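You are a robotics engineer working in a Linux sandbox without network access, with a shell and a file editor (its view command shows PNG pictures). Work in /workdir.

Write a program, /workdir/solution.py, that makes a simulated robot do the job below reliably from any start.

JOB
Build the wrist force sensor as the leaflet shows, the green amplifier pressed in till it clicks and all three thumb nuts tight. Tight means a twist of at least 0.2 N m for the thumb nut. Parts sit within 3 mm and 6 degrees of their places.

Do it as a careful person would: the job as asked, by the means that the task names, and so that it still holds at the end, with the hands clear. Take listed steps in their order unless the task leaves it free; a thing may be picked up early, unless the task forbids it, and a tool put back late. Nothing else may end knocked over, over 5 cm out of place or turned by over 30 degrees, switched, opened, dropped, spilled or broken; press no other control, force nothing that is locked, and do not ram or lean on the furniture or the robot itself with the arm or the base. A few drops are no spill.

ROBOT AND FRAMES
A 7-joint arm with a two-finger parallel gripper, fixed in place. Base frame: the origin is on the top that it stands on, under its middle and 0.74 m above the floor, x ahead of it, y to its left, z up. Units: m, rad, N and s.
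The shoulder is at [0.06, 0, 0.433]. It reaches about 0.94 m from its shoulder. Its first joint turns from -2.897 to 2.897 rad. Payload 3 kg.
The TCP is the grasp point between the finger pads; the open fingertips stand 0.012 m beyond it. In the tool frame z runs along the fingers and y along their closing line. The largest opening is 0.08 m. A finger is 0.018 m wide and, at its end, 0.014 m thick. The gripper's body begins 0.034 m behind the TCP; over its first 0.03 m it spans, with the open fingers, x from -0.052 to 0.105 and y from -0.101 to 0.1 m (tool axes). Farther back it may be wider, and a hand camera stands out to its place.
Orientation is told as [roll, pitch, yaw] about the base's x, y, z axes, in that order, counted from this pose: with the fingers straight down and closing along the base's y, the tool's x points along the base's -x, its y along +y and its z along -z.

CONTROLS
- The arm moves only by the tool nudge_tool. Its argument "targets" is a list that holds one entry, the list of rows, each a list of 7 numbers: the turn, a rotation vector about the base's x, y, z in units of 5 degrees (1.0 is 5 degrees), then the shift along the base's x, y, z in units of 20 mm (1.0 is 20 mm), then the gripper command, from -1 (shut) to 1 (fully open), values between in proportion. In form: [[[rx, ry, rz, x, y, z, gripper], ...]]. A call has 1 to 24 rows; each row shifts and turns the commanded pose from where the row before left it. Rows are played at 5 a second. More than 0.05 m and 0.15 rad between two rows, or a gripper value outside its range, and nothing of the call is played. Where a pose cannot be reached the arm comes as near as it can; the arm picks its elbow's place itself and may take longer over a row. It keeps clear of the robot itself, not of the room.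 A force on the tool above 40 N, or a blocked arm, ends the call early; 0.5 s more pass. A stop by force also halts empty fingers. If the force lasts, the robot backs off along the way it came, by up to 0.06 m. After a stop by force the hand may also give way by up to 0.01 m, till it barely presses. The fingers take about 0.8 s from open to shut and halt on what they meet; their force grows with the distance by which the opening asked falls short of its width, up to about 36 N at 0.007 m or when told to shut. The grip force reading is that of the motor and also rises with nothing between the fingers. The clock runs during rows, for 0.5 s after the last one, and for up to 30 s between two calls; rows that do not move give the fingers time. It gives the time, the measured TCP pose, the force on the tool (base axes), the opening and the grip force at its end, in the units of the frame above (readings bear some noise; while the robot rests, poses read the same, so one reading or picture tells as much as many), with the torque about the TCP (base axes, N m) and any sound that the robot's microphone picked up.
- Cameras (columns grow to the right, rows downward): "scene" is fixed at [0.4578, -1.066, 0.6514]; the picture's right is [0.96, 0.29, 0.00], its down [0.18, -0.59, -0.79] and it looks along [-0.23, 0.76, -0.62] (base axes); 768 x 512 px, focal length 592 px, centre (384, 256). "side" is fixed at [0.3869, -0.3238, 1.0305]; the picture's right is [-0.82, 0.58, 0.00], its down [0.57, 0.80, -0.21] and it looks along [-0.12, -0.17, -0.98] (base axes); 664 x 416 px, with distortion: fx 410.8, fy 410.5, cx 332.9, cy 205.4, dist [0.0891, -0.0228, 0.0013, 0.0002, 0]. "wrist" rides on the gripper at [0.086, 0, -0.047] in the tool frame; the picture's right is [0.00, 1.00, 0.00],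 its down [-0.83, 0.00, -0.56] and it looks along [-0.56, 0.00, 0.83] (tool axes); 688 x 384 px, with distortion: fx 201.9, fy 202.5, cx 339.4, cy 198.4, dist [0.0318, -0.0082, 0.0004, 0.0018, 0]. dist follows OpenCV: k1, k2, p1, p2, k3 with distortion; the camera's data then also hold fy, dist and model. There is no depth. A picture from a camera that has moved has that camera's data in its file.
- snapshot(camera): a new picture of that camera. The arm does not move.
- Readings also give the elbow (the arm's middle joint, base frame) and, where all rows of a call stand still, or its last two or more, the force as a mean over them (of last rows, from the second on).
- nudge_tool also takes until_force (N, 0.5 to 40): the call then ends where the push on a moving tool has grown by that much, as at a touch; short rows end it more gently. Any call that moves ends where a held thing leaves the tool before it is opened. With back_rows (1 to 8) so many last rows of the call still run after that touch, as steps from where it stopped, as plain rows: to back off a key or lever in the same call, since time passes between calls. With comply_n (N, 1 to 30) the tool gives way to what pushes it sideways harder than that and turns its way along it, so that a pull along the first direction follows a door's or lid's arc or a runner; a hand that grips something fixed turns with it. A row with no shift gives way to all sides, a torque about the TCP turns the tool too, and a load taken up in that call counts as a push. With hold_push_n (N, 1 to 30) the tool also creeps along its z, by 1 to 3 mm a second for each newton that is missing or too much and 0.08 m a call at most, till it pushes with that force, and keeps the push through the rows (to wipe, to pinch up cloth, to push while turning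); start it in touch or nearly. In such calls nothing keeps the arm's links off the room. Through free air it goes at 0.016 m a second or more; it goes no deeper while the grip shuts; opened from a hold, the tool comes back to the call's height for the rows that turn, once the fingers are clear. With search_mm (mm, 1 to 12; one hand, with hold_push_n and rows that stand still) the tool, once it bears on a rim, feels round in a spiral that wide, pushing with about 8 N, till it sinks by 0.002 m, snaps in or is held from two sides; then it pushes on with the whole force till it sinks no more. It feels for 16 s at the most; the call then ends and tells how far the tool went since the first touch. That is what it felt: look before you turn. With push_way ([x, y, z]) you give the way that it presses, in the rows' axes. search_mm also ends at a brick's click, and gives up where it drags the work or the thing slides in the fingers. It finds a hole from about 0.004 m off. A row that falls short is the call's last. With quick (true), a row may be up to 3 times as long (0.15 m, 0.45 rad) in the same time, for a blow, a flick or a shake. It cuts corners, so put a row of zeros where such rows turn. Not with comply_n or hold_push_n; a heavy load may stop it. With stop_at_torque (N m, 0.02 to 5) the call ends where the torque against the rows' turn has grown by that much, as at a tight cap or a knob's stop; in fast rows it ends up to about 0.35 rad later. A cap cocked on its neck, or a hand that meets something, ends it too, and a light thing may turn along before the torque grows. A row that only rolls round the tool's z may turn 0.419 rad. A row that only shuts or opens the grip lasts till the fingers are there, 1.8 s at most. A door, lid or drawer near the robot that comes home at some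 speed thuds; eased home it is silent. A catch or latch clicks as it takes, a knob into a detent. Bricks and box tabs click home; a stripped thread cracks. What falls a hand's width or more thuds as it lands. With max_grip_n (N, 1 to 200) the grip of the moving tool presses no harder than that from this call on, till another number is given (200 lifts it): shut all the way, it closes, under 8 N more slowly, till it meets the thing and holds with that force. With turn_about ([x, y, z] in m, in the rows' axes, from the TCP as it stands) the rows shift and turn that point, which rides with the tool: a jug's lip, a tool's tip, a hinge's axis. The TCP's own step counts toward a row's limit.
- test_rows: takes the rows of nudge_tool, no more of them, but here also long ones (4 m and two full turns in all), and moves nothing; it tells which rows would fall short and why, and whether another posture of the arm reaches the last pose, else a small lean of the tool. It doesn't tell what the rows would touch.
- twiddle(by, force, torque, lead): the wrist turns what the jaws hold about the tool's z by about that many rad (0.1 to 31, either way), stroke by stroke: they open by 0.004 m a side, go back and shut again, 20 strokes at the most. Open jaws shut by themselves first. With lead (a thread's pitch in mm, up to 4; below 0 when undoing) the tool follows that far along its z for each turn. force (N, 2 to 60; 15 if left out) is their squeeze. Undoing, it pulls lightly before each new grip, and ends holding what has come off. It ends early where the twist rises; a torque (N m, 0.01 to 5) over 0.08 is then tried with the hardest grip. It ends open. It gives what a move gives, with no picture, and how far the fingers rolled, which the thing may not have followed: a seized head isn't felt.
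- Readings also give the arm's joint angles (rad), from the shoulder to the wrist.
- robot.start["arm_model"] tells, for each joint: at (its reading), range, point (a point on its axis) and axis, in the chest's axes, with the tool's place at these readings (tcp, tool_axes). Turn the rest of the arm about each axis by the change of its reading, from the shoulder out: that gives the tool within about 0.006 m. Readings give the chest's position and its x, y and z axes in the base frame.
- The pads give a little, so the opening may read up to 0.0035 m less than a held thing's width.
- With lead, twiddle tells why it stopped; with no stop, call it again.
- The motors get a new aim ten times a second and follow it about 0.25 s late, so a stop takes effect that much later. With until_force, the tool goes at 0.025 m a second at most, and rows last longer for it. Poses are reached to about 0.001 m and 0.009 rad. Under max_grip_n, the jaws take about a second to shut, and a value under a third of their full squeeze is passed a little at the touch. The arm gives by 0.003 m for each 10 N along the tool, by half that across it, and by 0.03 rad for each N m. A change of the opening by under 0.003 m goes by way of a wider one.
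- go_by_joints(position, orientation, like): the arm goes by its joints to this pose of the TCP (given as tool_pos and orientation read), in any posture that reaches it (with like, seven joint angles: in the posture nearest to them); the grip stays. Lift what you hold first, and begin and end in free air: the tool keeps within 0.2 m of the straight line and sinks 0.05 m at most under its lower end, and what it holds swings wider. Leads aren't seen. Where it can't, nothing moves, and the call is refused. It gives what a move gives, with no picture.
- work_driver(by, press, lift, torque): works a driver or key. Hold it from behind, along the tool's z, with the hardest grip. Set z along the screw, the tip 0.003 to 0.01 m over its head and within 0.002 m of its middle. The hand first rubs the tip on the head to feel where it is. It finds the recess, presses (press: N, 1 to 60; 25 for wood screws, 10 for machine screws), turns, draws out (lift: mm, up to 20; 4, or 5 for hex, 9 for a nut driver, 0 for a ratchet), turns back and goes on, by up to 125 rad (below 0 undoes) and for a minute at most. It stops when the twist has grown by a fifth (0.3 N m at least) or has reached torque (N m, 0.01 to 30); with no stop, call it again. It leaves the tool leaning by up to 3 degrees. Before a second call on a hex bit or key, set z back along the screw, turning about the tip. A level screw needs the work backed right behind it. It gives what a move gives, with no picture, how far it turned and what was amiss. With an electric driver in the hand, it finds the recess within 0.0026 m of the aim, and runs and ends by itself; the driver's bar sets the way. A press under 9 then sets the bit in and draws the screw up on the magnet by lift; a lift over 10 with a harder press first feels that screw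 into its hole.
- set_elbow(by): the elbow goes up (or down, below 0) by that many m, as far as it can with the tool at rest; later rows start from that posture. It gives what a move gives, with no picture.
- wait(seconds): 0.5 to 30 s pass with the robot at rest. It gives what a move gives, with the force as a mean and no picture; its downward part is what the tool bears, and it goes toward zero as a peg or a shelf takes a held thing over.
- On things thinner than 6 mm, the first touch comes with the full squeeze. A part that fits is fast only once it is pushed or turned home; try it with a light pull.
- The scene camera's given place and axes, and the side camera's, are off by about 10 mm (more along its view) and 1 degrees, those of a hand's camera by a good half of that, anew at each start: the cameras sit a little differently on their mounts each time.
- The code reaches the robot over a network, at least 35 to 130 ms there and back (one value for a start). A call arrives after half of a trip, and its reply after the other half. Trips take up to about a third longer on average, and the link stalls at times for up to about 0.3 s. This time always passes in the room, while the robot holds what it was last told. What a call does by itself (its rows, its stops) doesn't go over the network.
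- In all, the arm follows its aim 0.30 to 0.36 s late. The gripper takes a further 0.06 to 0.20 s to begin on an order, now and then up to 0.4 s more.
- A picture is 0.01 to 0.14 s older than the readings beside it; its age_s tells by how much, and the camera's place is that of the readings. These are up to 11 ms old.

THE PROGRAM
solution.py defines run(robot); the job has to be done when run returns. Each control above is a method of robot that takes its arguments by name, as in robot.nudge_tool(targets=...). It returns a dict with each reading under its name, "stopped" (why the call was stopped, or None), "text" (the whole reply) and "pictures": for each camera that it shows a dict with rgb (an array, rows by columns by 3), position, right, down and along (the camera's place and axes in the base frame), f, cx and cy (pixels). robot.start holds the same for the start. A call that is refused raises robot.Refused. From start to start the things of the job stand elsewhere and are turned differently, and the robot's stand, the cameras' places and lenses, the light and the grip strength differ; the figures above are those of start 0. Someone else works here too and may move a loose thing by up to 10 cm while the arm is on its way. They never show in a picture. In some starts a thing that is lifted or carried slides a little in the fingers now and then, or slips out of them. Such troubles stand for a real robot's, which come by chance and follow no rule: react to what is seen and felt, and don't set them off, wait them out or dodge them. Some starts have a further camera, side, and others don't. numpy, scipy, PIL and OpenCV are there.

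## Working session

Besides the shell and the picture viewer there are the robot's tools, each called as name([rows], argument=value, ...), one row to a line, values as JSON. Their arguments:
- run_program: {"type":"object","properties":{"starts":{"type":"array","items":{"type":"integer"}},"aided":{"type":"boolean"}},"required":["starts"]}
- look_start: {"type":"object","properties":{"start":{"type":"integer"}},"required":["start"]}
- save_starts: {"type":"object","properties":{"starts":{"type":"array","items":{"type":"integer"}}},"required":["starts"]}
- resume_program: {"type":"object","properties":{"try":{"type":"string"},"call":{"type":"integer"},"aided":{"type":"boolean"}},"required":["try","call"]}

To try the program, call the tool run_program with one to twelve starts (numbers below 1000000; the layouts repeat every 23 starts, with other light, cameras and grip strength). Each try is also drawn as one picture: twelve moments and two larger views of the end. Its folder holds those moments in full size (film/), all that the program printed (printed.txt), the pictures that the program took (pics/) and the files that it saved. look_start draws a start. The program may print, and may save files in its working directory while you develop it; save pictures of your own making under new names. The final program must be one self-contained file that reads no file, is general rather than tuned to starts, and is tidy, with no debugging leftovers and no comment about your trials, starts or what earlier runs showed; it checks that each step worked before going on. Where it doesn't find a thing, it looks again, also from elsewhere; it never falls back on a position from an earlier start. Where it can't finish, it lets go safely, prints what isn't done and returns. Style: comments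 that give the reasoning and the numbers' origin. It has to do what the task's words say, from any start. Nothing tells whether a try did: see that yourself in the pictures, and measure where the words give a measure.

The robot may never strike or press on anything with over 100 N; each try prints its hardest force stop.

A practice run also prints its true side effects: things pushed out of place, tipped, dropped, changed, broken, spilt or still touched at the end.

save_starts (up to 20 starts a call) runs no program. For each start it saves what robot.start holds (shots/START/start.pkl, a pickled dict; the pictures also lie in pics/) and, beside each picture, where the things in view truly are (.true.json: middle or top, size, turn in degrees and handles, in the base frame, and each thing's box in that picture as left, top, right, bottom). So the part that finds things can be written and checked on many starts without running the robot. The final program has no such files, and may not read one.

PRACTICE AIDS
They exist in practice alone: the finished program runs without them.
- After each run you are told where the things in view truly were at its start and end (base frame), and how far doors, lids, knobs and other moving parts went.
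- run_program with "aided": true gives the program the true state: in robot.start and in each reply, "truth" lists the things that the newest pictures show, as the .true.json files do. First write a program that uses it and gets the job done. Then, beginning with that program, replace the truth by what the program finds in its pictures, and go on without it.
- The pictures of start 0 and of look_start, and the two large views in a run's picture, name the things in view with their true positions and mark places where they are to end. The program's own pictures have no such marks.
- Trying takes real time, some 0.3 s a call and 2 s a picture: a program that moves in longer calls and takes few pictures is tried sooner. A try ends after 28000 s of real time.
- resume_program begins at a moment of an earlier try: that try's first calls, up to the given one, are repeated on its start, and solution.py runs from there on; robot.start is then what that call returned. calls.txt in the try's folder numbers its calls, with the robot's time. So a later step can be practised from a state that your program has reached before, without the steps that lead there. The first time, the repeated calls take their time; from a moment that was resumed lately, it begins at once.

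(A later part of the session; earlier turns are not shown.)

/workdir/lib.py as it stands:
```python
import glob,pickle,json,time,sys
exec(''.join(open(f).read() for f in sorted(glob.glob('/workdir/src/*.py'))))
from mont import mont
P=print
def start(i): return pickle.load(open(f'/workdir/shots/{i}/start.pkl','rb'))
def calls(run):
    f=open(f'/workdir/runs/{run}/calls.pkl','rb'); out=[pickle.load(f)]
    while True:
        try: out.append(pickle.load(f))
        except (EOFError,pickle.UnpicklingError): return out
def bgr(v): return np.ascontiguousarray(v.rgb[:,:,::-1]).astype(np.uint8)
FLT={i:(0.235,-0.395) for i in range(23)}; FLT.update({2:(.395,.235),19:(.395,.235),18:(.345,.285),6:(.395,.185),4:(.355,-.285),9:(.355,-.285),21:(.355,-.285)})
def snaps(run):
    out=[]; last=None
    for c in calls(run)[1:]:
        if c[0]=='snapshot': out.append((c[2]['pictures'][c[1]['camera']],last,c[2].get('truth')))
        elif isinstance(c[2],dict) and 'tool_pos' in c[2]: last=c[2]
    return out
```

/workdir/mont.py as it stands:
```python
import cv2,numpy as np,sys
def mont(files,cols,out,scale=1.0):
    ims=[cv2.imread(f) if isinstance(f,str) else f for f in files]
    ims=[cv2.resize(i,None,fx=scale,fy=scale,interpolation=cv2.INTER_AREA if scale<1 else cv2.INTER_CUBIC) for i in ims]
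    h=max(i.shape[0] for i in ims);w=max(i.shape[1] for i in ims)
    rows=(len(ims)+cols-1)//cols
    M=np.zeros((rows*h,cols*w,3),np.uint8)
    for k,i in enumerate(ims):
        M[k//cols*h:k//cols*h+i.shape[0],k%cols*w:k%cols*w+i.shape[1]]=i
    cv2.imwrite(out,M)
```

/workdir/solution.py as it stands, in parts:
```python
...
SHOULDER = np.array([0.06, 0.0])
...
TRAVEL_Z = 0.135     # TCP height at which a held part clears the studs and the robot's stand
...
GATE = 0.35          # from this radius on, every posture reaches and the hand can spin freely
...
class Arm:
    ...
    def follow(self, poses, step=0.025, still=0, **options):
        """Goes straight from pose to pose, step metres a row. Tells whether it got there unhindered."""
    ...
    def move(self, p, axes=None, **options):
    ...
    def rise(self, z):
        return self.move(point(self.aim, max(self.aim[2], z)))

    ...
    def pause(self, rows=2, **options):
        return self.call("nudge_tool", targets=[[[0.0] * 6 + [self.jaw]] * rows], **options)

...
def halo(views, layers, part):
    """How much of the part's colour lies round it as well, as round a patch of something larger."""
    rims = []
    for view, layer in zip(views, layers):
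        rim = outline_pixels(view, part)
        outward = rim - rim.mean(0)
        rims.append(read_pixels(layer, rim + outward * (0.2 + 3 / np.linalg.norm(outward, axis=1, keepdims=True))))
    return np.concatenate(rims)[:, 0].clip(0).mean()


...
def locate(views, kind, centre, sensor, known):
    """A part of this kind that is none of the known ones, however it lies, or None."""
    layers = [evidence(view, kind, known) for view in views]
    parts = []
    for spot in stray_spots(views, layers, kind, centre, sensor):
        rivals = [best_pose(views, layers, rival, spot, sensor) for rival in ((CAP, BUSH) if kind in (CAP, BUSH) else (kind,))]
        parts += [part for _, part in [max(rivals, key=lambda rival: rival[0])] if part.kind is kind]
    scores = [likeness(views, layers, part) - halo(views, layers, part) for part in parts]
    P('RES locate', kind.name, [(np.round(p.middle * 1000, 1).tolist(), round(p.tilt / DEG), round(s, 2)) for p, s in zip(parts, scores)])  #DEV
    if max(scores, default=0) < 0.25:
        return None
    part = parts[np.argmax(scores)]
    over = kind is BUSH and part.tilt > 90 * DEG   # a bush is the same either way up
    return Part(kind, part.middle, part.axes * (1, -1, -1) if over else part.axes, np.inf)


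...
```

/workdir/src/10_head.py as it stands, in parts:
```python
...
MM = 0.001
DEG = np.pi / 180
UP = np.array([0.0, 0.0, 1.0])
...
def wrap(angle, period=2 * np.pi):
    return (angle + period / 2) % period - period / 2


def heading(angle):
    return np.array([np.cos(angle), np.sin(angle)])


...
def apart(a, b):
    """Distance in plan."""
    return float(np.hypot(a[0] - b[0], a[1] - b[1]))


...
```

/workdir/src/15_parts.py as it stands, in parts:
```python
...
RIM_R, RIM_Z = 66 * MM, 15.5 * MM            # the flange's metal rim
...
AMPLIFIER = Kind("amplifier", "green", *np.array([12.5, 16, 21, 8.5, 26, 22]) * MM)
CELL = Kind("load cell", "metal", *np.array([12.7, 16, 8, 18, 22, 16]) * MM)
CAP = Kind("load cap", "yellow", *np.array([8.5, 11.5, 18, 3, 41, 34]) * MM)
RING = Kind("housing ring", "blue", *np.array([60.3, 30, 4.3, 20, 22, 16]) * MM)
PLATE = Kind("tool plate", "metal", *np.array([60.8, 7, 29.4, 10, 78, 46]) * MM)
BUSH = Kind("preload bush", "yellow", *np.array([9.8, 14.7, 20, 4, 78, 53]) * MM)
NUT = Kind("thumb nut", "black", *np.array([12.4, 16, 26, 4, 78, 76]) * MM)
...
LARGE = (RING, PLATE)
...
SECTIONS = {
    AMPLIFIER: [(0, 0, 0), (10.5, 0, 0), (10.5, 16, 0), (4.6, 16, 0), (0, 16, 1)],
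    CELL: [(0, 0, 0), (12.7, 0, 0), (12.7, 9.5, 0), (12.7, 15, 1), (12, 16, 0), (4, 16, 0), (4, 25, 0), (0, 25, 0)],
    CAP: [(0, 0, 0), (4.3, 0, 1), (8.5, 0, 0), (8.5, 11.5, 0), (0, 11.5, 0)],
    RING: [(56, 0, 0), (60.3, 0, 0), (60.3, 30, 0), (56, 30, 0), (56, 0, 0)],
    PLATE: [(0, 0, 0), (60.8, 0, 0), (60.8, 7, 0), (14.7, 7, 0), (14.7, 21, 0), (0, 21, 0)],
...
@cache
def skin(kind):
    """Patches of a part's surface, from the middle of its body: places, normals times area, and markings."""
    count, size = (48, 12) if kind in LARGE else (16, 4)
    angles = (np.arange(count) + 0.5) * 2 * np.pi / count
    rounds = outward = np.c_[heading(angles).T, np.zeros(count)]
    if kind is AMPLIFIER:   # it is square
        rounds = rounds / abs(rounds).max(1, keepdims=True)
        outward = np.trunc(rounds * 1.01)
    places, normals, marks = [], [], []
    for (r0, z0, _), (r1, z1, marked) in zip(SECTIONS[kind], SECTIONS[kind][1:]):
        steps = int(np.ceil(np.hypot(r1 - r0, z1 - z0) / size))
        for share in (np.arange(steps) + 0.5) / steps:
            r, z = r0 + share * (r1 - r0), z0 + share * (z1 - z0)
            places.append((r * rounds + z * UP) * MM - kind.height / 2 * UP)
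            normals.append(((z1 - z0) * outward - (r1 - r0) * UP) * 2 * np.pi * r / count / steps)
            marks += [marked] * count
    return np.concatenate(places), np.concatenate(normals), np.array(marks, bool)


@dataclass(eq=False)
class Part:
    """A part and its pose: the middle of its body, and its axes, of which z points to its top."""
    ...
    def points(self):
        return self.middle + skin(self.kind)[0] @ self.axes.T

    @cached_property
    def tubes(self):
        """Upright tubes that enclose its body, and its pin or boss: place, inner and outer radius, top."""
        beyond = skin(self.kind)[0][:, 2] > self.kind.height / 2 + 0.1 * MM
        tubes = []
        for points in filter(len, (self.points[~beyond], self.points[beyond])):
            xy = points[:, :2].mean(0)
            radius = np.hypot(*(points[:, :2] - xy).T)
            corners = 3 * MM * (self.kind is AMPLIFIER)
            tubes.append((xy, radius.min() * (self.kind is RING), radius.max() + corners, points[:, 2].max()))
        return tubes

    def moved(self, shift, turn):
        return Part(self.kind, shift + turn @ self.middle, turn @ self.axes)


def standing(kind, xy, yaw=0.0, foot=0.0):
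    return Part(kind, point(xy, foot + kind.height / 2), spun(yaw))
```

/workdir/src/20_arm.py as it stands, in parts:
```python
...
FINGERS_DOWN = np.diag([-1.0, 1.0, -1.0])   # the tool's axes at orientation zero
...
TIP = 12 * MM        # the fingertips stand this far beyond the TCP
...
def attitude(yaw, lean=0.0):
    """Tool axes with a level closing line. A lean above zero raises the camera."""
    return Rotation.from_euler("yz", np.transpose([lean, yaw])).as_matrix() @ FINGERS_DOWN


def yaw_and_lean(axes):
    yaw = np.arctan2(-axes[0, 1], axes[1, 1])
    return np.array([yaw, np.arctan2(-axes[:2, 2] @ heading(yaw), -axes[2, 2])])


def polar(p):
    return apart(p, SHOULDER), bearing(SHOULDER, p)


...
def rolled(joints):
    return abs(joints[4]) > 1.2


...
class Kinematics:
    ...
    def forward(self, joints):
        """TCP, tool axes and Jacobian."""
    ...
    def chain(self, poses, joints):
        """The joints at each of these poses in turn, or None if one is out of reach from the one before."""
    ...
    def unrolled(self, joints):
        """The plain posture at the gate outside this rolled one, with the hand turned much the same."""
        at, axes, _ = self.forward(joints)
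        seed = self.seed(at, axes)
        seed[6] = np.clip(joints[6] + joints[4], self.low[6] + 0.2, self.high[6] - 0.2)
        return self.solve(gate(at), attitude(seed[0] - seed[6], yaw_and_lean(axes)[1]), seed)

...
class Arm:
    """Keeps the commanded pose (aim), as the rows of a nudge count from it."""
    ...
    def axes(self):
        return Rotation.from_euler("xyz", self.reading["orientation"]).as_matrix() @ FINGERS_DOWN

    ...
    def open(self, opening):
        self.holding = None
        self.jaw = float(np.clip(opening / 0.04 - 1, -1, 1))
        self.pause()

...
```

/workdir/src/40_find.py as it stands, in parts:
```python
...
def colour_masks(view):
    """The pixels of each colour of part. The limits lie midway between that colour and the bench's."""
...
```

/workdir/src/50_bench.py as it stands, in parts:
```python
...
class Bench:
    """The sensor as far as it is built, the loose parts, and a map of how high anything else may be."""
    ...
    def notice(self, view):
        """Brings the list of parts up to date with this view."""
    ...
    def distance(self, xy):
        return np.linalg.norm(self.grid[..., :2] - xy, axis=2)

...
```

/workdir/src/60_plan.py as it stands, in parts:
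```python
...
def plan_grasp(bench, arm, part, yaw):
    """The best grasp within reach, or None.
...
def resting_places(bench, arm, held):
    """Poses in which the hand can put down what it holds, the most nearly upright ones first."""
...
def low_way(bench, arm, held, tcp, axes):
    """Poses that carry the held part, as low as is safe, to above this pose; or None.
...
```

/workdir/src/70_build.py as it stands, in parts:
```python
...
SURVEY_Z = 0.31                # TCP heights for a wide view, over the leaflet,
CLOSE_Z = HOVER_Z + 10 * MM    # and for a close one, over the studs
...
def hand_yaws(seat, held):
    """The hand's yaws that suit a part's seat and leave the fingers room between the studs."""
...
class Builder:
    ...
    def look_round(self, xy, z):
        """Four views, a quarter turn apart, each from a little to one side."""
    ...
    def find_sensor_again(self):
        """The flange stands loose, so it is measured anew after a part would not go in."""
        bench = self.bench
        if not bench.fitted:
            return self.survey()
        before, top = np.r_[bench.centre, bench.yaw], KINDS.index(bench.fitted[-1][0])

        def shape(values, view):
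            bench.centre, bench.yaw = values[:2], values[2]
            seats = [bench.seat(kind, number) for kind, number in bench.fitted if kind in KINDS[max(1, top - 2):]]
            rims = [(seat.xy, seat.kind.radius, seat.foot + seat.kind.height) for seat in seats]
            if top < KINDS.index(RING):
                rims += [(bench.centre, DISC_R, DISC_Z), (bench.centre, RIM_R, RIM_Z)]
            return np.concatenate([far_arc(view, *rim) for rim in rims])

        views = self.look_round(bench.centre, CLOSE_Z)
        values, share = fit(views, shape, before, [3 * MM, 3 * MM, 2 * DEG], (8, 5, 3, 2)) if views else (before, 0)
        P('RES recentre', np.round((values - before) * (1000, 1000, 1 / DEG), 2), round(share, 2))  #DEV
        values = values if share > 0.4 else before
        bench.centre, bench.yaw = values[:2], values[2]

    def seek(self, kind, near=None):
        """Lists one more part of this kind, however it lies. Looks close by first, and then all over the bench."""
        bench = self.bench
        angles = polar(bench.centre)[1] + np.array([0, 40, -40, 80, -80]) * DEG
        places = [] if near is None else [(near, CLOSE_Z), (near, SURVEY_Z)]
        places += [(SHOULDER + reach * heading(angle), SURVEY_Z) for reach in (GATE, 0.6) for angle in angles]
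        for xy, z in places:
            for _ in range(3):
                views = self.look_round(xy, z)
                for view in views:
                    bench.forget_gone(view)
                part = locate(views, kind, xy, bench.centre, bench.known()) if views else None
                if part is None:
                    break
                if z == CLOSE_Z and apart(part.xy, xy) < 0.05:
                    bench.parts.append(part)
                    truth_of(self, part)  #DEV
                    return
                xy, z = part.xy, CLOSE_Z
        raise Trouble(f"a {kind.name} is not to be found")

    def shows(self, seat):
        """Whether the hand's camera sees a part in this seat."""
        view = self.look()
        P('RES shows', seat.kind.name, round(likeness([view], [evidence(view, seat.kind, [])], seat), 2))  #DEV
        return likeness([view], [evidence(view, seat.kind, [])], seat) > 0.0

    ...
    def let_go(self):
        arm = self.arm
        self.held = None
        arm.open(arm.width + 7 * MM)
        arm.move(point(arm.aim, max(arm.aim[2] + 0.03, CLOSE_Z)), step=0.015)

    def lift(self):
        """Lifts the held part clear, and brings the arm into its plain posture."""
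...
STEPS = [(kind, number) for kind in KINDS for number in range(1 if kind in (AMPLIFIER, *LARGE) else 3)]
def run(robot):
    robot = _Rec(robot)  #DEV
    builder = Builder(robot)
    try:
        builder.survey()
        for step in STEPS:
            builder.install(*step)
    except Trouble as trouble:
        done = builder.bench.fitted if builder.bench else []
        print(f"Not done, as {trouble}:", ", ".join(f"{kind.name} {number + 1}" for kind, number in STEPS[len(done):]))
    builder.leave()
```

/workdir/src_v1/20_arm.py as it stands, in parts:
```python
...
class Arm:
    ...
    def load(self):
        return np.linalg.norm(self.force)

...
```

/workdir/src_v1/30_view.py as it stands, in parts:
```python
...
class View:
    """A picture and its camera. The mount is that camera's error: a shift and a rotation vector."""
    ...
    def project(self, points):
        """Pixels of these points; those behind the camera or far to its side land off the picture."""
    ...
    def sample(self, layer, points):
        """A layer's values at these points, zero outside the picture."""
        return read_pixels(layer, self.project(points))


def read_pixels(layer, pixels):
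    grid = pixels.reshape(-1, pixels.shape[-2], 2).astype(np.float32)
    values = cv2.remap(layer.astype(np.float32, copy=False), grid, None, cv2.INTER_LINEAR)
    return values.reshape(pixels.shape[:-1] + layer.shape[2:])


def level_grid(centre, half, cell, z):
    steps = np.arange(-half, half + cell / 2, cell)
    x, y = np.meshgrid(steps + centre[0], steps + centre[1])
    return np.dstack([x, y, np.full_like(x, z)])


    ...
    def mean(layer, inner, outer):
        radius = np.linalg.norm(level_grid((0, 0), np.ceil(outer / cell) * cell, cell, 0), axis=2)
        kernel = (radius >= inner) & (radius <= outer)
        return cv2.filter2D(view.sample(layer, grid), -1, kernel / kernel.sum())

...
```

```bash
cd /workdir && python - <<'E'
from lib import *
import json
T=json.load(open('shots/0/pics/000_scene.true.json')); T=T['things'] if isinstance(T,dict) else T
for t in T[:6]: print(t)
for c in calls('015_start8')[::-1]:
    if c[0]=='snapshot':
        for t in c[2]['truth'] if not isinstance(c[2]['truth'],dict) else c[2]['truth']['things']:
            if t['tilt']>5: print(t)
        break
for c in calls('015_start12')[::-1]:
    if c[0]=='snapshot':
        for t in c[2]['truth'] if not isinstance(c[2]['truth'],dict) else c[2]['truth']['things']:
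            if t['tilt']>5: print(t)
        break
E
cat > t16.py <<'E'
from lib import *
import json
NAMES={'amplifier module':AMPLIFIER,'load cell':CELL,'load cap':CAP,'housing ring':RING,'tool plate':PLATE,'preload bush':BUSH,'thumb nut':NUT}
class R:
    def __init__(s,i): s.start=start(i)
def truth(i):
    out=[]
    for f in glob.glob(f'shots/{i}/pics/*.true.json'):
        T=json.load(open(f)); T=T['things'] if isinstance(T,dict) else T
        for t in T:
            if not any(o['name']==t['name'] and apart(o['centre'],t['centre'])<0.003 for o in out): out.append(t)
    return out
def setq(a,q,w):
    p,ax,_=a.kinematics.forward(q); a.aim,a.aim_axes=p,ax
    a.reading={'tool_pos':p,'orientation':Rotation.from_matrix(ax@FINGERS_DOWN).as_euler('xyz'),'joint angles':q,'gripper_width':w}
for i in map(int,sys.argv[1:]):
    a=Arm(R(i)); T=truth(i); fl=[t for t in T if 'flange' in t['name']]
    b=Bench(np.array(fl[0]['centre'][:2] if fl else FLT[i]),np.radians(fl[0]['yaw']-90) if fl else 0); b.clutter=np.zeros_like(b.heights); b.bare=(b.distance(b.centre)<0.25).astype(np.uint8)
    b.parts=[standing(NAMES[t['name']],t['centre'],np.radians(t['yaw']-90)) for t in T if t['name'] in NAMES]
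    print('layout',i,len(b.parts)); K=a.kinematics
    for kind,n in STEPS:
        seat=b.seat(kind,n); ps=sorted([p for p in b.parts if p.kind is kind],key=lambda p:apart(p.xy,b.centre))
        if not ps: b.fitted.append((kind,n)); continue
        t=time.time(); part=ps[0]; g=plan_grasp(b,a,part,seat.yaw); t1=time.time()-t; b.parts.remove(part)
        if g is None: print('  NO GRASP',kind.name,part.xy); b.fitted.append((kind,n)); continue
        q=K.chain([(g.hover,g.axes),(g.tcp,g.axes),(g.tcp+0.036*UP,g.axes)],g.joints)[-1]; ro=rolled(q)
        held=part.moved(-g.axes.T@g.tcp,g.axes.T)
        if ro: q=K.unrolled(q)
        if q is None: print('  NO UNROLL',kind.name); b.fitted.append((kind,n)); continue
        setq(a,q,kind.width); t=time.time()
        if g.lean: goals=[(p.tcp,p.axes) for p in islice(resting_places(b,a,held),6)]
        else: goals=[(seat.middle-attitude(y)@held.middle,attitude(y)) for y in sorted(hand_yaws(seat,held),key=lambda y:abs(wrap(y-yaw_and_lean(a.aim_axes)[0])))]
        for k,(tcp,ax) in enumerate(goals):
            way=low_way(b,a,held,tcp,ax)
            if way: break
        feet=way and [round(((p+x@held.middle)[2]-kind.height/2)*1000) for p,x in way]
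        print('  ',kind.name[-4:],'r %.3f'%polar(part.xy)[0],'lean',round(g.lean/DEG),'R' if ro else ' ','cost %.1f'%g.cost,'t %.1f %.1f'%(t1,time.time()-t),k,len(way) if way else 'NO WAY',feet and feet[::2])
        b.fitted.append((kind,n))
E
python t16.py 0 19 6 | cut -c1-200
```

```text
{'name': 'load cell', 'centre': [0.271, -0.097, 0.013], 'size': [0.025, 0.025, 0.025], 'yaw': 140.0, 'tilt': 0, 'foot_top_z': [0.0, 0.025], 'box': [430, 193, 443, 208]}
{'name': 'load cap', 'centre': [0.388, -0.374, 0.006], 'size': [0.018, 0.018, 0.012], 'yaw': -122.0, 'tilt': 0, 'foot_top_z': [0.0, 0.012], 'box': [464, 300, 476, 313]}
{'name': 'preload bush', 'centre': [0.37, -0.264, 0.008], 'size': [0.02, 0.02, 0.015], 'yaw': 47.0, 'tilt': 0, 'foot_top_z': [0.0, 0.015], 'box': [465, 255, 477, 268]}
{'name': 'load cell', 'centre': [0.223, -0.197, 0.013], 'size': [0.025, 0.025, 0.025], 'yaw': 167.0, 'tilt': 0, 'foot_top_z': [0.0, 0.025], 'box': [392, 217, 406, 233]}
{'name': 'load cap', 'centre': [0.267, -0.23, 0.006], 'size': [0.018, 0.018, 0.012], 'yaw': 11.0, 'tilt': 0, 'foot_top_z': [0.0, 0.012], 'box': [413, 235, 423, 246]}
{'name': 'preload bush', 'centre': [0.387, -0.425, 0.008], 'size': [0.02, 0.02, 0.015], 'yaw': 64.0, 'tilt': 0, 'foot_top_z': [0.0, 0.015], 'box': [457, 320, 471, 335]}
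{'name': 'thumb nut', 'centre': [0.359, -0.355, 0.008], 'size': [0.026, 0.026, 0.016], 'yaw': 35.0, 'tilt': 180, 'foot_top_z': [0.0, 0.016]}
{'name': 'load cap', 'centre': [0.365, -0.33, 0.009], 'size': [0.018, 0.018, 0.012], 'yaw': -113.0, 'tilt': 90, 'foot_top_z': [-0.002, 0.02]}
layout 0 15
   fier r 0.331 lean 0   cost 0.4 t 0.0 0.0 0 12 [36, 36, 36, 36, 58, 76]
   cell r 0.404 lean 0   cost 0.4 t 0.0 0.0 0 20 [36, 36, 36, 36, 36, 36, 36, 36, 36, 36]
   cell r 0.256 lean 0 R cost 0.4 t 0.1 0.0 0 19 [36, 36, 36, 36, 36, 36, 36, 36, 36, 36]
   cell r 0.232 lean 0 R cost 0.4 t 0.1 0.1 0 29 [36, 36, 36, 36, 36, 36, 36, 36, 36, 36, 36, 36, 36, 36, 36]
    cap r 0.497 lean 0   cost 0.4 t 0.0 0.0 0 12 [36, 36, 36, 36, 36, 47]
    cap r 0.309 lean 0 R cost 0.4 t 0.1 0.0 0 20 [36, 36, 36, 36, 36, 36, 36, 36, 36, 47]
    cap r 0.394 lean 0   cost 0.4 t 0.0 0.1 0 24 [36, 36, 36, 36, 36, 36, 36, 36, 36, 36, 36, 47]
   ring r 0.665 lean 0   cost 0.4 t 0.1 0.0 0 15 [42, 42, 42, 42, 72, 90, 85, 85]
   late r 0.566 lean 0   cost 0.5 t 0.1 0.0 0 12 [42, 50, 86, 90, 90, 90]
   bush r 0.348 lean 0   cost 2.3 t 0.5 0.0 0 14 [36, 36, 36, 36, 36, 48, 84]
   bush r 0.536 lean 0   cost 0.4 t 0.0 0.0 0 21 [36, 36, 36, 36, 36, 36, 36, 36, 36, 66, 84]
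   bush r 0.407 lean 0   cost 0.4 t 0.1 0.1 0 27 [36, 36, 36, 36, 36, 36, 36, 36, 36, 36, 36, 36, 66, 84]
    nut r 0.370 lean 0   cost 0.4 t 0.0 0.0 0 13 [36, 36, 36, 36, 36, 68, 84]
    nut r 0.192 lean -25   cost 5.9 t 0.2 0.3 0 14 [36, 36, 36, 36, 36, 36, 36]
    nut r 0.318 lean 0   cost 0.4 t 0.0 0.1 0 40 [36, 36, 36, 36, 36, 36, 36, 36, 36, 36, 36, 40, 40, 40, 36, 37, 36, 36, 50, 84]
layout 19 15
   fier r 0.345 lean 0   cost 0.5 t 0.0 0.0 0 18 [36, 36, 36, 36, 36, 36, 58, 64, 64]
   cell r 0.400 lean 0   cost 0.4 t 0.0 0.0 0 20 [36, 36, 36, 36, 36, 36, 36, 36, 36, 36]
   cell r 0.352 lean 0   cost 0.4 t 0.1 0.0 0 10 [36, 36, 36, 36, 36]
   cell r 0.406 lean 0   cost 0.5 t 0.1 0.1 0 53 [36, 36, 36, 36, 36, 36, 36, 36, 36, 36, 36, 36, 36, 36, 36, 36, 36, 36, 36, 36, 36, 36, 36, 36, 36, 36, 36]
    cap r 0.333 lean 0   cost 0.4 t 0.1 0.0 0 21 [36, 36, 36, 36, 36, 36, 36, 36, 36, 36, 47]
    cap r 0.395 lean 0   cost 0.4 t 0.0 0.0 0 25 [36, 36, 36, 36, 36, 36, 36, 36, 36, 36, 36, 36, 47]
    cap r 0.231 lean 50   cost 8.0 t 0.5 0.3 0 43 [121, 85, 49, 36, 36, 36, 36, 36, 36, 36, 36, 39, 61, 79, 65, 65, 56, 41, 49, 41, 36, 36]
   ring r 0.621 lean 0   cost 0.4 t 0.1 0.0 0 14 [42, 42, 42, 72, 90, 90, 90]
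   late r 0.536 lean 0   cost 0.4 t 0.0 0.1 0 17 [42, 42, 42, 42, 68, 90, 90, 90, 90]
   bush r 0.287 lean 0 R cost 0.4 t 0.1 0.1 0 24 [36, 36, 36, 36, 36, 36, 36, 36, 36, 36, 48, 84]
   bush r 0.549 lean 0   cost 0.4 t 0.0 0.0 0 12 [36, 36, 36, 36, 48, 84]
   bush r 0.198 lean 0 R cost 0.5 t 0.1 0.2 1 28 [36, 36, 36, 36, 36, 36, 36, 36, 36, 36, 36, 36, 48, 84]
    nut r 0.423 lean 0   cost 0.4 t 0.0 0.0 0 21 [36, 36, 45, 36, 36, 36, 36, 36, 36, 68, 84]
    nut r 0.323 lean 0   cost 0.4 t 0.0 0.1 0 28 [36, 36, 36, 36, 36, 36, 36, 36, 36, 36, 36, 36, 48, 84]
    nut r 0.299 lean 0   cost 0.4 t 0.0 0.5 1 32 [36, 36, 36, 36, 36, 36, 36, 36, 36, 40, 36, 36, 36, 36, 48, 84]
layout 6 15
   fier r 0.490 lean 0   cost 0.4 t 0.0 0.0 0 14 [36, 36, 36, 36, 40, 76, 58]
   cell r 0.497 lean 0   cost 0.4 t 0.0 0.0 0 12 [36, 36, 36, 36, 36, 36]
   cell r 0.226 lean 40   cost 6.4 t 0.4 0.1 0 19 [36, 36, 36, 36, 36, 36, 36, 36, 36, 36]
   cell r 0.312 lean 0 R cost 0.4 t 0.1 0.1 0 55 [36, 36, 36, 36, 36, 36, 36, 36, 36, 36, 36, 36, 36, 36, 36, 36, 36, 36, 36, 36, 36, 36, 36, 36, 36, 36, 36, 36]
    cap r 0.303 lean 0   cost 0.5 t 0.1 0.0 0 18 [36, 36, 36, 36, 36, 36, 36, 36, 47]
    cap r 0.302 lean 0   cost 0.4 t 0.1 0.0 0 13 [36, 36, 36, 36, 36, 36, 47]
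    cap r 0.338 lean 0 R cost 0.4 t 0.1 0.1 0 35 [36, 36, 36, 36, 36, 36, 36, 36, 36, 36, 36, 36, 36, 36, 36, 36, 36, 47]
   ring r 0.612 lean 0   cost 0.4 t 0.1 0.0 0 15 [42, 42, 42, 54, 90, 72, 90, 85]
   late r 0.521 lean 0   cost 0.4 t 0.0 0.0 0 12 [42, 50, 87, 90, 90, 90]
   bush r 0.496 lean 0   cost 0.5 t 0.2 0.1 0 15 [36, 36, 36, 36, 36, 36, 66, 84]
   bush r 0.425 lean 0   cost 0.5 t 0.1 0.0 0 9 [36, 36, 36, 66, 84]
   bush r 0.306 lean 0   cost 0.4 t 0.0 0.5 1 31 [36, 36, 36, 36, 36, 36, 36, 36, 36, 36, 36, 36, 36, 36, 66, 84]
    nut r 0.265 lean 0 R cost 0.5 t 0.1 0.1 0 27 [70, 59, 37, 36, 36, 36, 36, 36, 36, 36, 36, 36, 68, 84]
    nut r 0.382 lean 0   cost 0.4 t 0.0 0.1 0 26 [36, 36, 36, 36, 36, 36, 36, 36, 36, 36, 36, 50, 84]
    nut r 0.351 lean 0 R cost 0.5 t 0.1 0.3 1 22 [36, 36, 36, 36, 36, 36, 36, 36, 36, 48, 84]
```

View /workdir/v/a.png

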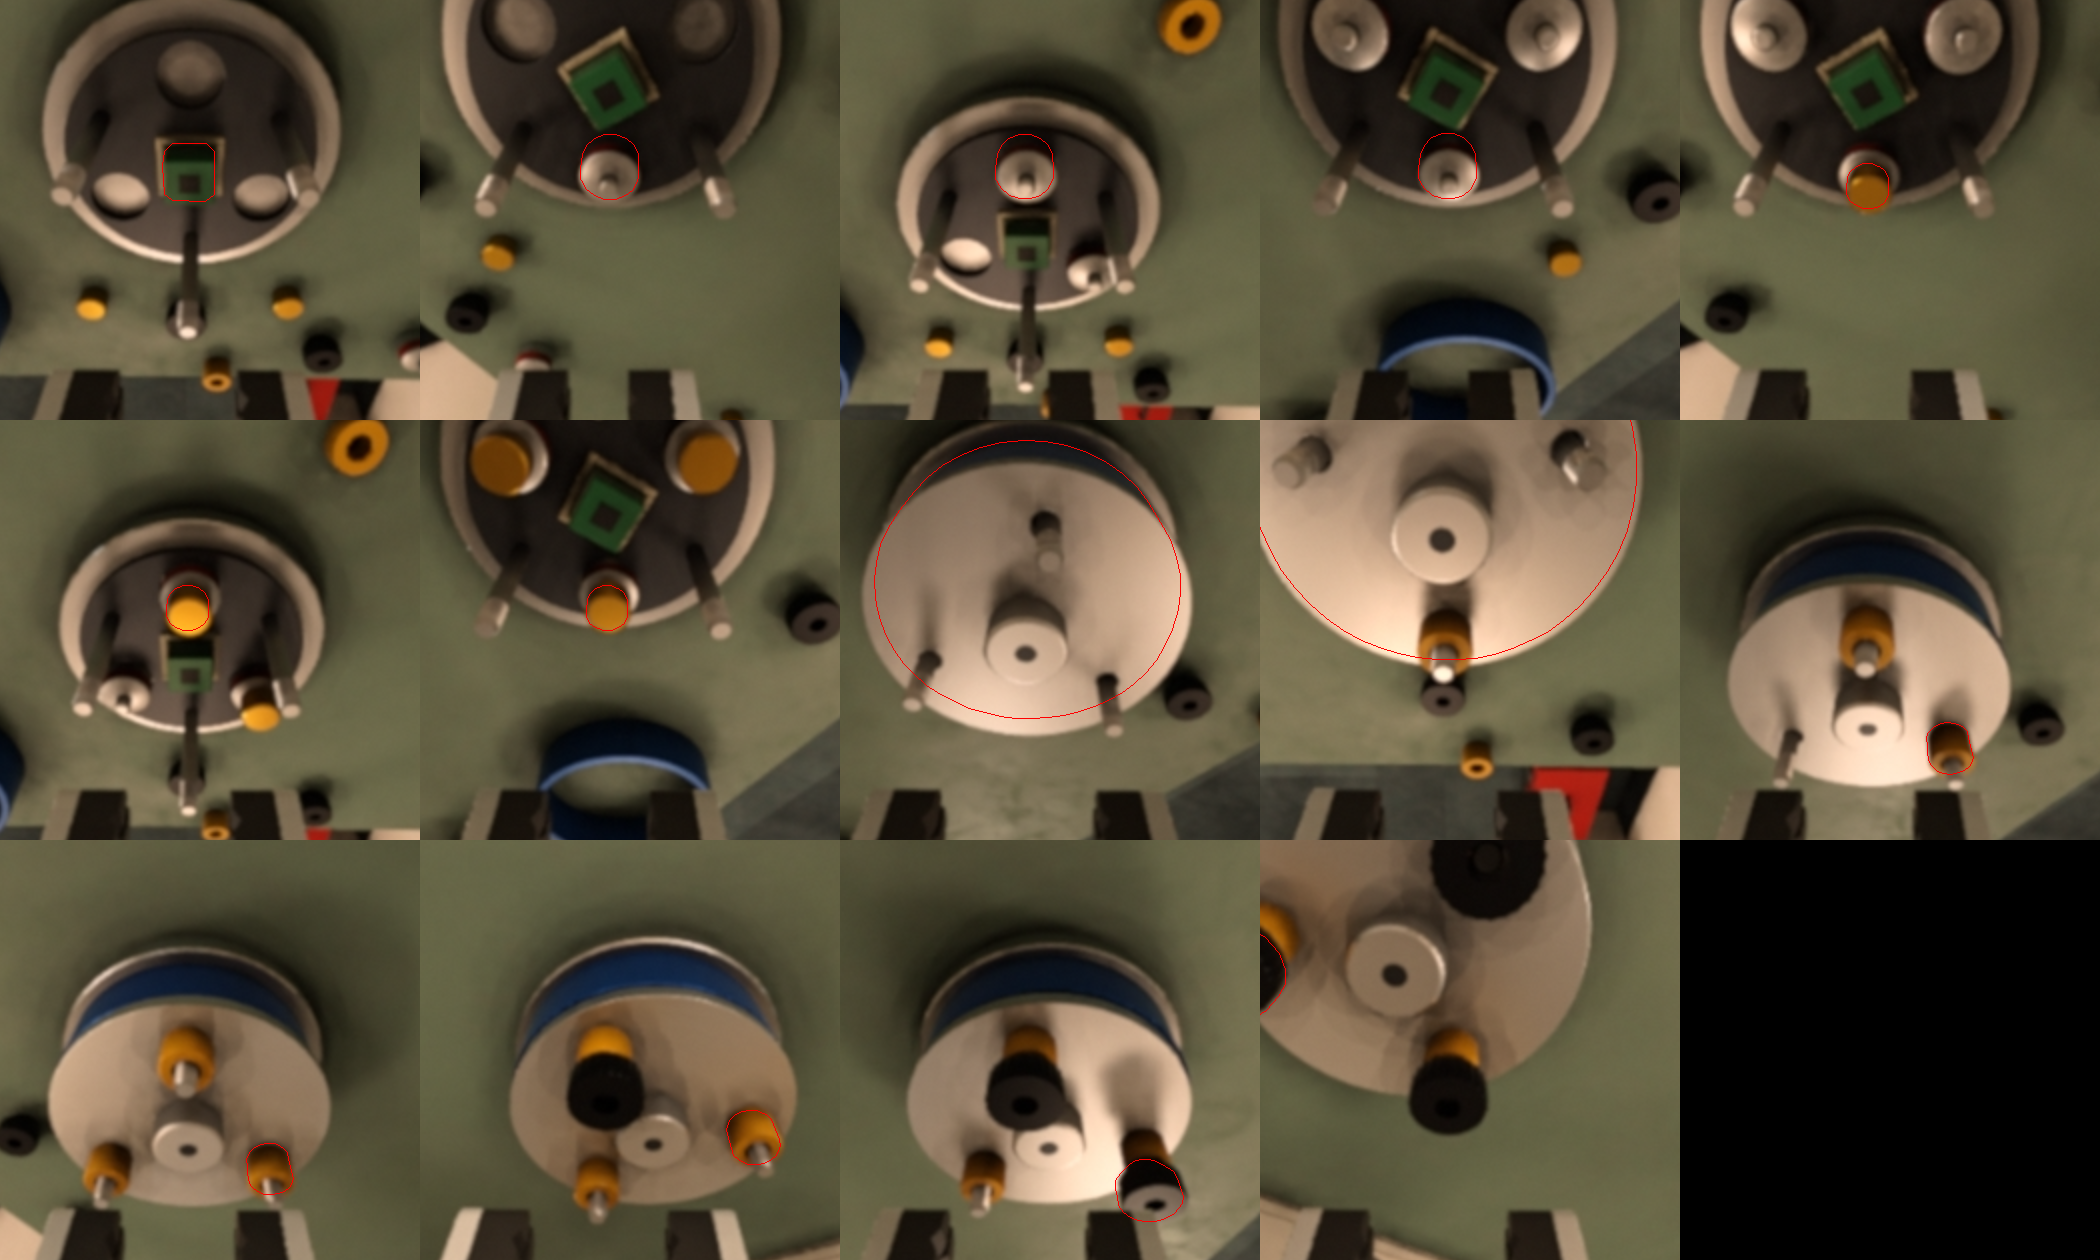

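```bash
cd /workdir && python - <<'E'
def sub(f,a,b,n=1):
    s=open(f).read(); assert s.count(a)>=1,(f,a); open(f,'w').write(s.replace(a,b) if n==0 else s.replace(a,b,n))
s=open('src/15_parts.py').read()
a=s.index('@cache\ndef skin'); b=s.index('@dataclass(eq=False)')
s=s[:a]+'''def rounds(kind):
    """Points round a part's axis at unit radius, and the outward direction at each."""
    count = 48 if kind in LARGE else 20
    unit = np.c_[heading((np.arange(count) + 0.5) * 2 * np.pi / count).T, np.zeros(count)]
    if kind is AMPLIFIER:   # it is square
        unit = unit / abs(unit).max(1, keepdims=True)
        return unit, np.trunc(unit * 1.01)
    return unit, unit


@cache
def skin(kind):
    """Patches of a part's surface, from the middle of its body: places, normals times area, and markings."""
    unit, outward = rounds(kind)
    places, normals, marks = [], [], []
    for (r0, z0, _), (r1, z1, marked) in zip(SECTIONS[kind], SECTIONS[kind][1:]):
        steps = int(np.ceil(np.hypot(r1 - r0, z1 - z0) / (12 if kind in LARGE else 4)))
        for share in (np.arange(steps) + 0.5) / steps:
            r, z = r0 + share * (r1 - r0), z0 + share * (z1 - z0)
            places.append((r * unit + z * UP) * MM - kind.height / 2 * UP)
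            normals.append(((z1 - z0) * outward - (r1 - r0) * UP) * 2 * np.pi * r / len(unit) / steps)
            marks += [marked] * len(unit)
    return np.concatenate(places), np.concatenate(normals), np.array(marks, bool)


@cache
def rims(kind):
    """Points on a part's round edges, without the hollow ones: places, and the normals of the faces on both sides."""
    unit, outward = rounds(kind)
    section = np.array(SECTIONS[kind] + SECTIONS[kind][1:2] * (kind is RING))[:, :2] * MM
    ways = np.diff(section, axis=0)
    edges = [[r * unit + (z - kind.height / 2) * UP, a[1] * outward - a[0] * UP, b[1] * outward - b[0] * UP]
             for (r, z), a, b in zip(section[1:], ways, ways[1:]) if a[0] * b[1] >= a[1] * b[0]]
    return np.concatenate(edges, axis=1)


'''+s[b:]
s=s.replace('''        return self.middle + skin(self.kind)[0] @ self.axes.T
''','''        return self.middle + np.r_[skin(self.kind)[0], rims(self.kind)[0]] @ self.axes.T
''').replace('beyond = skin(self.kind)[0][:, 2] > self.kind.height / 2 + 0.1 * MM','beyond = (self.points - self.middle) @ self.axes[:, 2] > self.kind.height / 2 + 0.1 * MM')
s=s.replace('''            corners = 3 * MM * (self.kind is AMPLIFIER)
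            tubes.append((xy, radius.min() * (self.kind is RING), radius.max() + corners, points[:, 2].max()))''','''            tubes.append((xy, radius.min() * (self.kind is RING), radius.max(), points[:, 2].max()))''')
open('src/15_parts.py','w').write(s)
E
cat > src/45_stray.py <<'E'


# ---------------------------------------------------------------- parts that lie anyhow

def outline_pixels(view, part):
    return cv2.convexHull(view.project(part.points).astype(np.float32))[:, 0]


class Evidence:
    """What some views say of a part of one colour that is none of the known ones.

    Each view has four layers. The first two are above zero where the picture suits the part's plain surface
    and its markings, the third is the strength of edges, and the last is one. All are zero where the hand or
    a known part of that colour shows.
    """

    def __init__(self, views, kind, known):
        self.views, self.layers = views, []
        for view in views:
            plain = colour_masks(view)[kind.colour]
            marked = (view.bright < -0.3) & ~plain
            if kind is CELL:   # much else is of metal, but nothing else is red, so the band counts double
                marked = (view.warm > 0.3) & (view.green < -0.25)
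                plain = plain & ~marked
            slope = np.sqrt(sum(cv2.Sobel(view.even, -1, *way) ** 2 for way in ((0, 1), (1, 0))).mean(2)) / 8
            layers = np.dstack([2.0 * plain + marked * (kind is CELL) - 1, (2.0 * marked - 1) * (1 + (kind is CELL)),
                                slope / (slope + 10), np.ones_like(slope)]).astype(np.float32)
            free = np.ones(plain.shape, np.uint8)
            free[int(view.finger_row):] = 0
            for part in known:
                if part.kind.colour == kind.colour:
                    cv2.fillConvexPoly(free, np.rint(outline_pixels(view, part)).astype(np.int32), 0)
            self.layers.append(layers * cv2.erode(free, np.ones((3, 3)))[..., None])

    def weigh(self, kind, middles, axes):
        """For each pose: the area that suits the part less that which does not, the area seen, and its edges' strength."""
        def turned(vectors):
            return vectors @ axes.transpose(0, 2, 1)

        (places, normals, marks), (edges, before, after) = skin(kind), rims(kind)
        places, edges = turned(places) + middles[:, None], turned(edges) + middles[:, None]
        normals, before, after = turned(normals), turned(before), turned(after)
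        suits = seen = strength = length = 1e-9
        for view, layers in zip(self.views, self.layers):
            rays, values = view.place - places, view.sample(layers, places)
            area = (normals * rays).sum(2).clip(0) / np.linalg.norm(rays, axis=2) ** 3
            suits += (area * np.where(marks, values[..., 1], values[..., 0])).sum(1)
            seen += (area * values[..., 3]).sum(1)
            rays, values = view.place - edges, view.sample(layers, edges)
            facing = ((before * rays).sum(2) > 0) | ((after * rays).sum(2) > 0)
            strength += (facing * values[..., 2]).sum(1)
            length += (facing * values[..., 3]).sum(1)
        return suits, seen, strength / length

    def likeness(self, part):
        """1 where the part shows just so; less where it does not, or where its colour goes on all round it."""
        suits, seen, _ = self.weigh(part.kind, part.middle[None], part.axes[None])
        return float(suits[0] / seen[0]) if seen[0] > 1e-3 else -1.0

    def halo(self, part):
        """How much of the part's colour lies round it as well, as round a patch of something larger."""
        around = []
        for view, layers in zip(self.views, self.layers):
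            rim = outline_pixels(view, part)
            outward = rim - rim.mean(0)
            size = np.linalg.norm(outward, axis=1, keepdims=True) + 1e-6
            around.append(read_pixels(layers, rim + outward * (0.2 + 3 / size)))
        around = np.concatenate(around)
        return around[:, 0].clip(0).sum() / max(1, around[:, 3].sum())

    def spots(self, kind, centre, sensor):
        """The likeliest middles round centre: where all views show the part's colour, on the bench or the sensor."""
        cell = (6 if kind in LARGE else 3) * MM
        radius = np.linalg.norm(level_grid((0, 0), 2 * np.ceil(kind.radius / cell) * cell, cell, 0), axis=2) / kind.radius
        body, around = (radius < 1) & (radius > 0.8 * (kind is RING)), (radius > 1.4) & (radius < 2)
        grids = np.array([level_grid(centre, 0.24, cell, z) for z in kind.height / 2 + np.arange(0, 90, 10) * MM])
        shown = sum(view.sample(layers[..., int(kind is CELL)].clip(0), grids)
                    for view, layers in zip(self.views, self.layers))
        score = np.array([cv2.filter2D(level, -1, body / body.sum() - around / around.sum()) for level in shown])
        score[1:, np.linalg.norm(grids[0, ..., :2] - sensor, axis=2) > RIM_R] = 0
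        spots = []
        while len(spots) < 3 and score.max() > 0.3:
            spots.append(grids.reshape(-1, 3)[score.argmax()])
            score[:, np.linalg.norm(grids[0, ..., :2] - spots[-1][:2], axis=2) < 2 * kind.radius] = 0
        return spots

    def best_pose(self, kind, spot, sensor):
        """Tries many poses round the spot, then ever closer ones round the better of them. Gives merit and part.

        Things come to rest low, so height counts against a pose. A part and the same part upside down look
        much alike, so poses are also tried turned over.
        """
        random = np.random.default_rng(0)
        axes = Rotation.random(1500, random_state=random)
        if kind in LARGE:   # they do not fall far enough to end on edge
            axes = Rotation.from_rotvec(random.normal(0, 0.15, (300, 3)))
        middles = spot + random.normal(0, 2 * MM, (len(axes), 3))
        usual = None
        for spread in np.geomspace(1, 0.06, 16):
            matrices = axes.as_matrix()
            depth = -(matrices[:, 2] @ rims(kind)[0].T).min(1)
            aloft = np.linalg.norm(middles[:, :2] - sensor, axis=1) < RIM_R + 0.7 * kind.radius
            middles[:, 2] = np.where(aloft, np.maximum(middles[:, 2], depth), depth)   # else it rests on the bench
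            suits, seen, edges = self.weigh(kind, middles, matrices)
            usual = usual or np.median(seen)
            merit = suits / usual + MU * edges - LAM * depth / kind.radius
            order = np.argsort(-merit)
            best = Part(kind, middles[order[0]], matrices[order[0]])
            parents = np.repeat(order[:max(4, int(50 * spread))], int(250 / max(4, 50 * spread)))
            change = random.normal(0, spread, (len(parents), 6)) * (np.arange(len(parents)) > 0)[:, None]
            over = (random.random(len(parents)) < 0.2) & change.any(1) & (kind not in LARGE)
            axes = (Rotation.from_rotvec(change[:, 3:] * 3 * MM / kind.radius) * axes[parents]
                    * Rotation.from_euler("x", over * np.pi))
            middles = middles[parents] + change[:, :3] * 2.5 * MM
        return suits[order[0]] * edges[order[0]], best
MU, LAM = 2.0, 0.5  #DEV


def locate(views, kind, centre, sensor, known):
    """A part of this kind that is none of the known ones, however it lies, or None."""
    evidence = Evidence(views, kind, known)
    rivals = (CAP, BUSH) if kind in (CAP, BUSH) else (kind,)
    parts = [max((evidence.best_pose(rival, spot, sensor) for rival in rivals), key=lambda pose: pose[0])[1]
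             for spot in evidence.spots(kind, centre, sensor)]
    scores = [(evidence.likeness(part) - evidence.halo(part)) * (part.kind is kind) for part in parts]
    P('RES locate', kind.name, [(p.kind.name[-4:], np.round(p.middle * 1000, 1).tolist(), round(p.tilt / DEG), round(float(s), 2)) for p, s in zip(parts, scores)])  #DEV
    if max(scores, default=0) < 0.3:
        return None
    part = parts[np.argmax(scores)]
    over = kind is BUSH and part.tilt > 90 * DEG   # a bush is the same either way up
    return Part(kind, part.middle, part.axes * (1, -1, -1) if over else part.axes, np.inf)
E
cat > t15.py <<'E'
from lib import *
S=snaps('014_start31')
def pose(r): return np.array(r['tool_pos']),Rotation.from_euler("xyz", r["orientation"]).as_matrix() @ FINGERS_DOWN
m=np.array([5.66695578,-7.13067041,0.37045858,-11.92646281,-7.14590477,-4.44807733])/1000
def V(i):
    p,r,t=S[i]; at,ax=pose(r)
    return View(p,m,at+ax@(11*MM,0,TIP+2*MM))
views=[V(i) for i in range(8)]
b=Bench(np.array([0.23566,-0.39434]),0.155*DEG)
for v in views: b.notice(v)
for p in list(b.parts):
    known=[q for q in b.parts if q is not p]
    for name,vs in (('low',views[4:]),):
        t=time.time(); print(name,np.round(p.middle*1000,1),end=' ')
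        q=locate(vs,p.kind,b.centre,b.centre,known)
print(time.time()-t)
E
python t15.py | cut -c1-200
```

```text
low [ 113.9 -561.8    3.5] RES locate tool plate [('late', [233.2, -398.2, 8.2], 1, -0.35), ('late', [483.8, -282.7, 4.4], 1, 0.26), ('late', [115.8, -559.7, 3.8], 0, 0.83)]
low [ 252.2 -560.8    8. ] RES locate amplifier [('fier', [251.0, -560.6, 8.3], 2, 0.61), ('fier', [284.9, -433.5, 74.3], 46, -0.76)]
low [ 347.2 -572.3   15. ] RES locate housing ring [('ring', [347.0, -571.6, 15.1], 0, 0.96)]
low [ 335.7 -167.6    8. ] RES locate load cell [('cell', [438.1, -251.2, 12.8], 89, 0.1), ('cell', [447.5, -253.4, 12.7], 90, 0.17), ('cell', [437.0, -280.7, 14.4], 114, 0.11)]
low [295.9 -95.5   5.8] RES locate load cap []
low [ 390.1 -306.6    8. ] RES locate thumb nut [(' nut', [222.0, -434.1, 13.3], 0, 0.39), (' nut', [234.9, -350.4, 13.0], 1, 0.44), (' nut', [265.2, -382.9, 24.8], 1, 0.33)]
low [ 354.7 -398.2    8. ] RES locate thumb nut [(' nut', [355.3, -398.4, 8.0], 0, 0.85), (' nut', [222.0, -434.1, 13.3], 0, 0.39), (' nut', [234.9, -350.4, 13.0], 1, 0.44)]
low [ 386.4 -243.9    8. ] RES locate load cell [('cell', [385.8, -243.8, 8.4], 2, 0.62), ('cell', [438.1, -251.2, 12.8], 89, 0.1), ('cell', [447.5, -253.4, 12.7], 90, 0.17)]
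low [ 419.3 -377.5    7.4] RES locate preload bush [('bush', [418.6, -377.1, 7.4], 180, 0.8)]
low [ 343.9 -335.6    5.8] RES locate load cap [(' cap', [343.9, -335.4, 5.9], 1, 0.98), (' cap', [294.9, -409.0, 66.7], 80, -0.61), (' cap', [289.4, -419.0, 83.0], 180, -0.5)]
low [ 141.4 -330.6    7.4] RES locate preload bush [('bush', [142.0, -330.7, 7.6], 1, 0.79), (' cap', [167.0, -377.2, 5.8], 180, -0.0), (' cap', [218.5, -327.7, 5.8], 180, -0.0)]
low [ 189.9 -226.5    8. ] RES locate load cell [('cell', [189.8, -226.6, 8.4], 2, 0.7), ('cell', [438.1, -251.2, 12.8], 89, 0.1), ('cell', [447.5, -253.4, 12.7], 90, 0.17)]
low [ 121.6 -247.3    7.4] RES locate preload bush [('bush', [122.7, -247.6, 7.5], 1, 0.8), ('bush', [122.8, -247.8, 7.6], 178, 0.8)]
low [ 346.1 -457.     5.8] RES locate load cap [(' cap', [345.9, -456.6, 5.8], 0, 0.77), (' cap', [302.9, -394.8, 60.0], 76, -0.73)]
4.731626749038696
```

```bash
cd /workdir && python - <<'E'
def sub(f,a,b,n=1):
    s=open(f).read(); assert s.count(a)>=1,(f,a); open(f,'w').write(s.replace(a,b) if n==0 else s.replace(a,b,n))
f='src/70_build.py'
sub(f,'''        places = [] if near is None else [(near, CLOSE_Z), (near, SURVEY_Z)]
        places += [(SHOULDER + reach * heading(angle), SURVEY_Z) for reach in (GATE, 0.6) for angle in angles]
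        for xy, z in places:
            for _ in range(3):
                views = self.look_round(xy, z)
''','''        places = [] if near is None else [(near, True), (near, False)]
        places += [(SHOULDER + reach * heading(angle), False) for reach in (GATE, 0.6) for angle in angles]
        for xy, close in places:
            for _ in range(3):
                aloft = kind in LARGE or apart(xy, bench.centre) < 0.1   # it may lie on top of the studs
                views = self.look_round(xy, CLOSE_Z + 0.04 * aloft if close else SURVEY_Z)
''')
sub(f,"if z == CLOSE_Z and apart(part.xy, xy) < 0.05:","if close and apart(part.xy, xy) < 0.05:")
sub(f,"xy, z = part.xy, CLOSE_Z","xy, close = part.xy, True")
sub(f,'''        P('RES shows', seat.kind.name, round(likeness([view], [evidence(view, seat.kind, [])], seat), 2))  #DEV
        return likeness([view], [evidence(view, seat.kind, [])], seat) > 0.0''','''        P('RES shows', seat.kind.name, round(Evidence([view], seat.kind, []).likeness(seat), 2))  #DEV
        return Evidence([view], seat.kind, []).likeness(seat) > 0.0''')
sub(f,"max(arm.aim[2] + 0.03, CLOSE_Z)), step=0.015)","max(arm.aim[2] + 0.05, TRAVEL_Z)), step=0.015)")
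sub(f,"views = self.look_round(bench.centre, CLOSE_Z)\n        values","views = self.look_round(bench.centre, TRAVEL_Z)\n        values")
sub(f,"    builder = Builder(robot)\n","    builder = Builder(robot)\n    builder = dev_builder(robot)  #DEV\n")
sub('src/45_stray.py','len(spots) < 3','len(spots) < 4')
sub('src/45_stray.py','< 0.3:\n        return None','< 0.4:\n        return None')
E
cat > inject.py <<'E'

STARTS=__STARTS__
INJECT=__INJECT__
def start_no(robot):
    for i,p in STARTS.items():
        if np.abs(np.array(robot.start['tool_pos'])-p).max()<0.0006: return i
class DevBuilder(Builder):
    def setup(s, seed, styles):
        s.rng=np.random.default_rng(seed); s.styles=styles; s.todo=None
    def install(s, kind, number):
        s.todo=s.rng.choice(s.styles)
        if kind in LARGE and s.todo=='tumble': s.todo='low'
        P('RES ---- step',kind.name,number,s.todo)
        Builder.install(s,kind,number)
    def drop(s):
        a=s.arm; a.holding=None; a.jaw=float(np.clip((a.width+0.012)/0.04-1,-1,1)); a.pause(); a.jaw=-1.0; a.pause(); raise Dropped
    def insert(s, seat):
        a=s.arm; todo,s.todo=s.todo,None
        if todo=='offset':
            d=s.rng.uniform(1.5,3.2)*MM*np.r_[heading(s.rng.uniform(0,7)),0]; P('RES inject offset',d*1000); s.held=Part(s.held.kind,s.held.middle+d,s.held.axes)
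        if todo in ('low','sensor','tumble'):
            s.lift()
            for yaw in sorted(hand_yaws(seat, s.held), key=lambda yaw: abs(wrap(yaw - yaw_and_lean(a.aim_axes)[0]))):
                way=low_way(s.bench,a,s.held,seat.middle-attitude(yaw)@s.held.middle,attitude(yaw))
                if way: break
            if way:
                n=len(way)-int(s.rng.integers(0,4)) if todo=='sensor' else int(s.rng.integers(1,max(2,len(way)-5)))
                a.follow(way[:n],step=0.026)
                if todo=='tumble':
                    a.rise(0.1); a.move(a.aim,attitude(yaw_and_lean(a.aim_axes)[0],s.rng.choice([-50,50,60])*DEG))
                s.drop()
        return Builder.insert(s,seat)
def dev_builder(robot):
    i=start_no(robot); P('RES start',i)
    if i not in INJECT: return Builder(robot)
    b=DevBuilder(robot); b.setup(i+INJECT.get('seed',0),INJECT[i]); return b
E
cat > mk.sh <<'E'
cd /workdir; cat src/*.py dev.py > solution.py
python - "$1" <<'P'
import pickle,sys
S={i:pickle.load(open(f'/workdir/shots/{i}/start.pkl','rb'))['tool_pos'] for i in range(23)}
open('/workdir/solution.py','a').write(open('/workdir/inject.py').read().replace('__STARTS__',repr(S)).replace('__INJECT__',sys.argv[1] or '{}'))
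P
python -m py_compile solution.py
E
sh mk.sh "{1:['tumble'],7:['tumble'],9:['sensor'],11:['sensor'],13:['offset'],14:['low','tumble','sensor','offset'],2:['offset','low']}"; python -m pyflakes solution.py 2>&1 | head; python - <<'E'
import pickle,numpy as np
S=np.array([pickle.load(open(f'/workdir/shots/{i}/start.pkl','rb'))['tool_pos'] for i in range(23)])
D=np.abs(S[:,None]-S).max(2)+np.eye(23); print(D.min(), np.argwhere(D<0.001)[:10])
E
```

```text
python3.13: No module named pyflakes
0.021999999999999964 []
```

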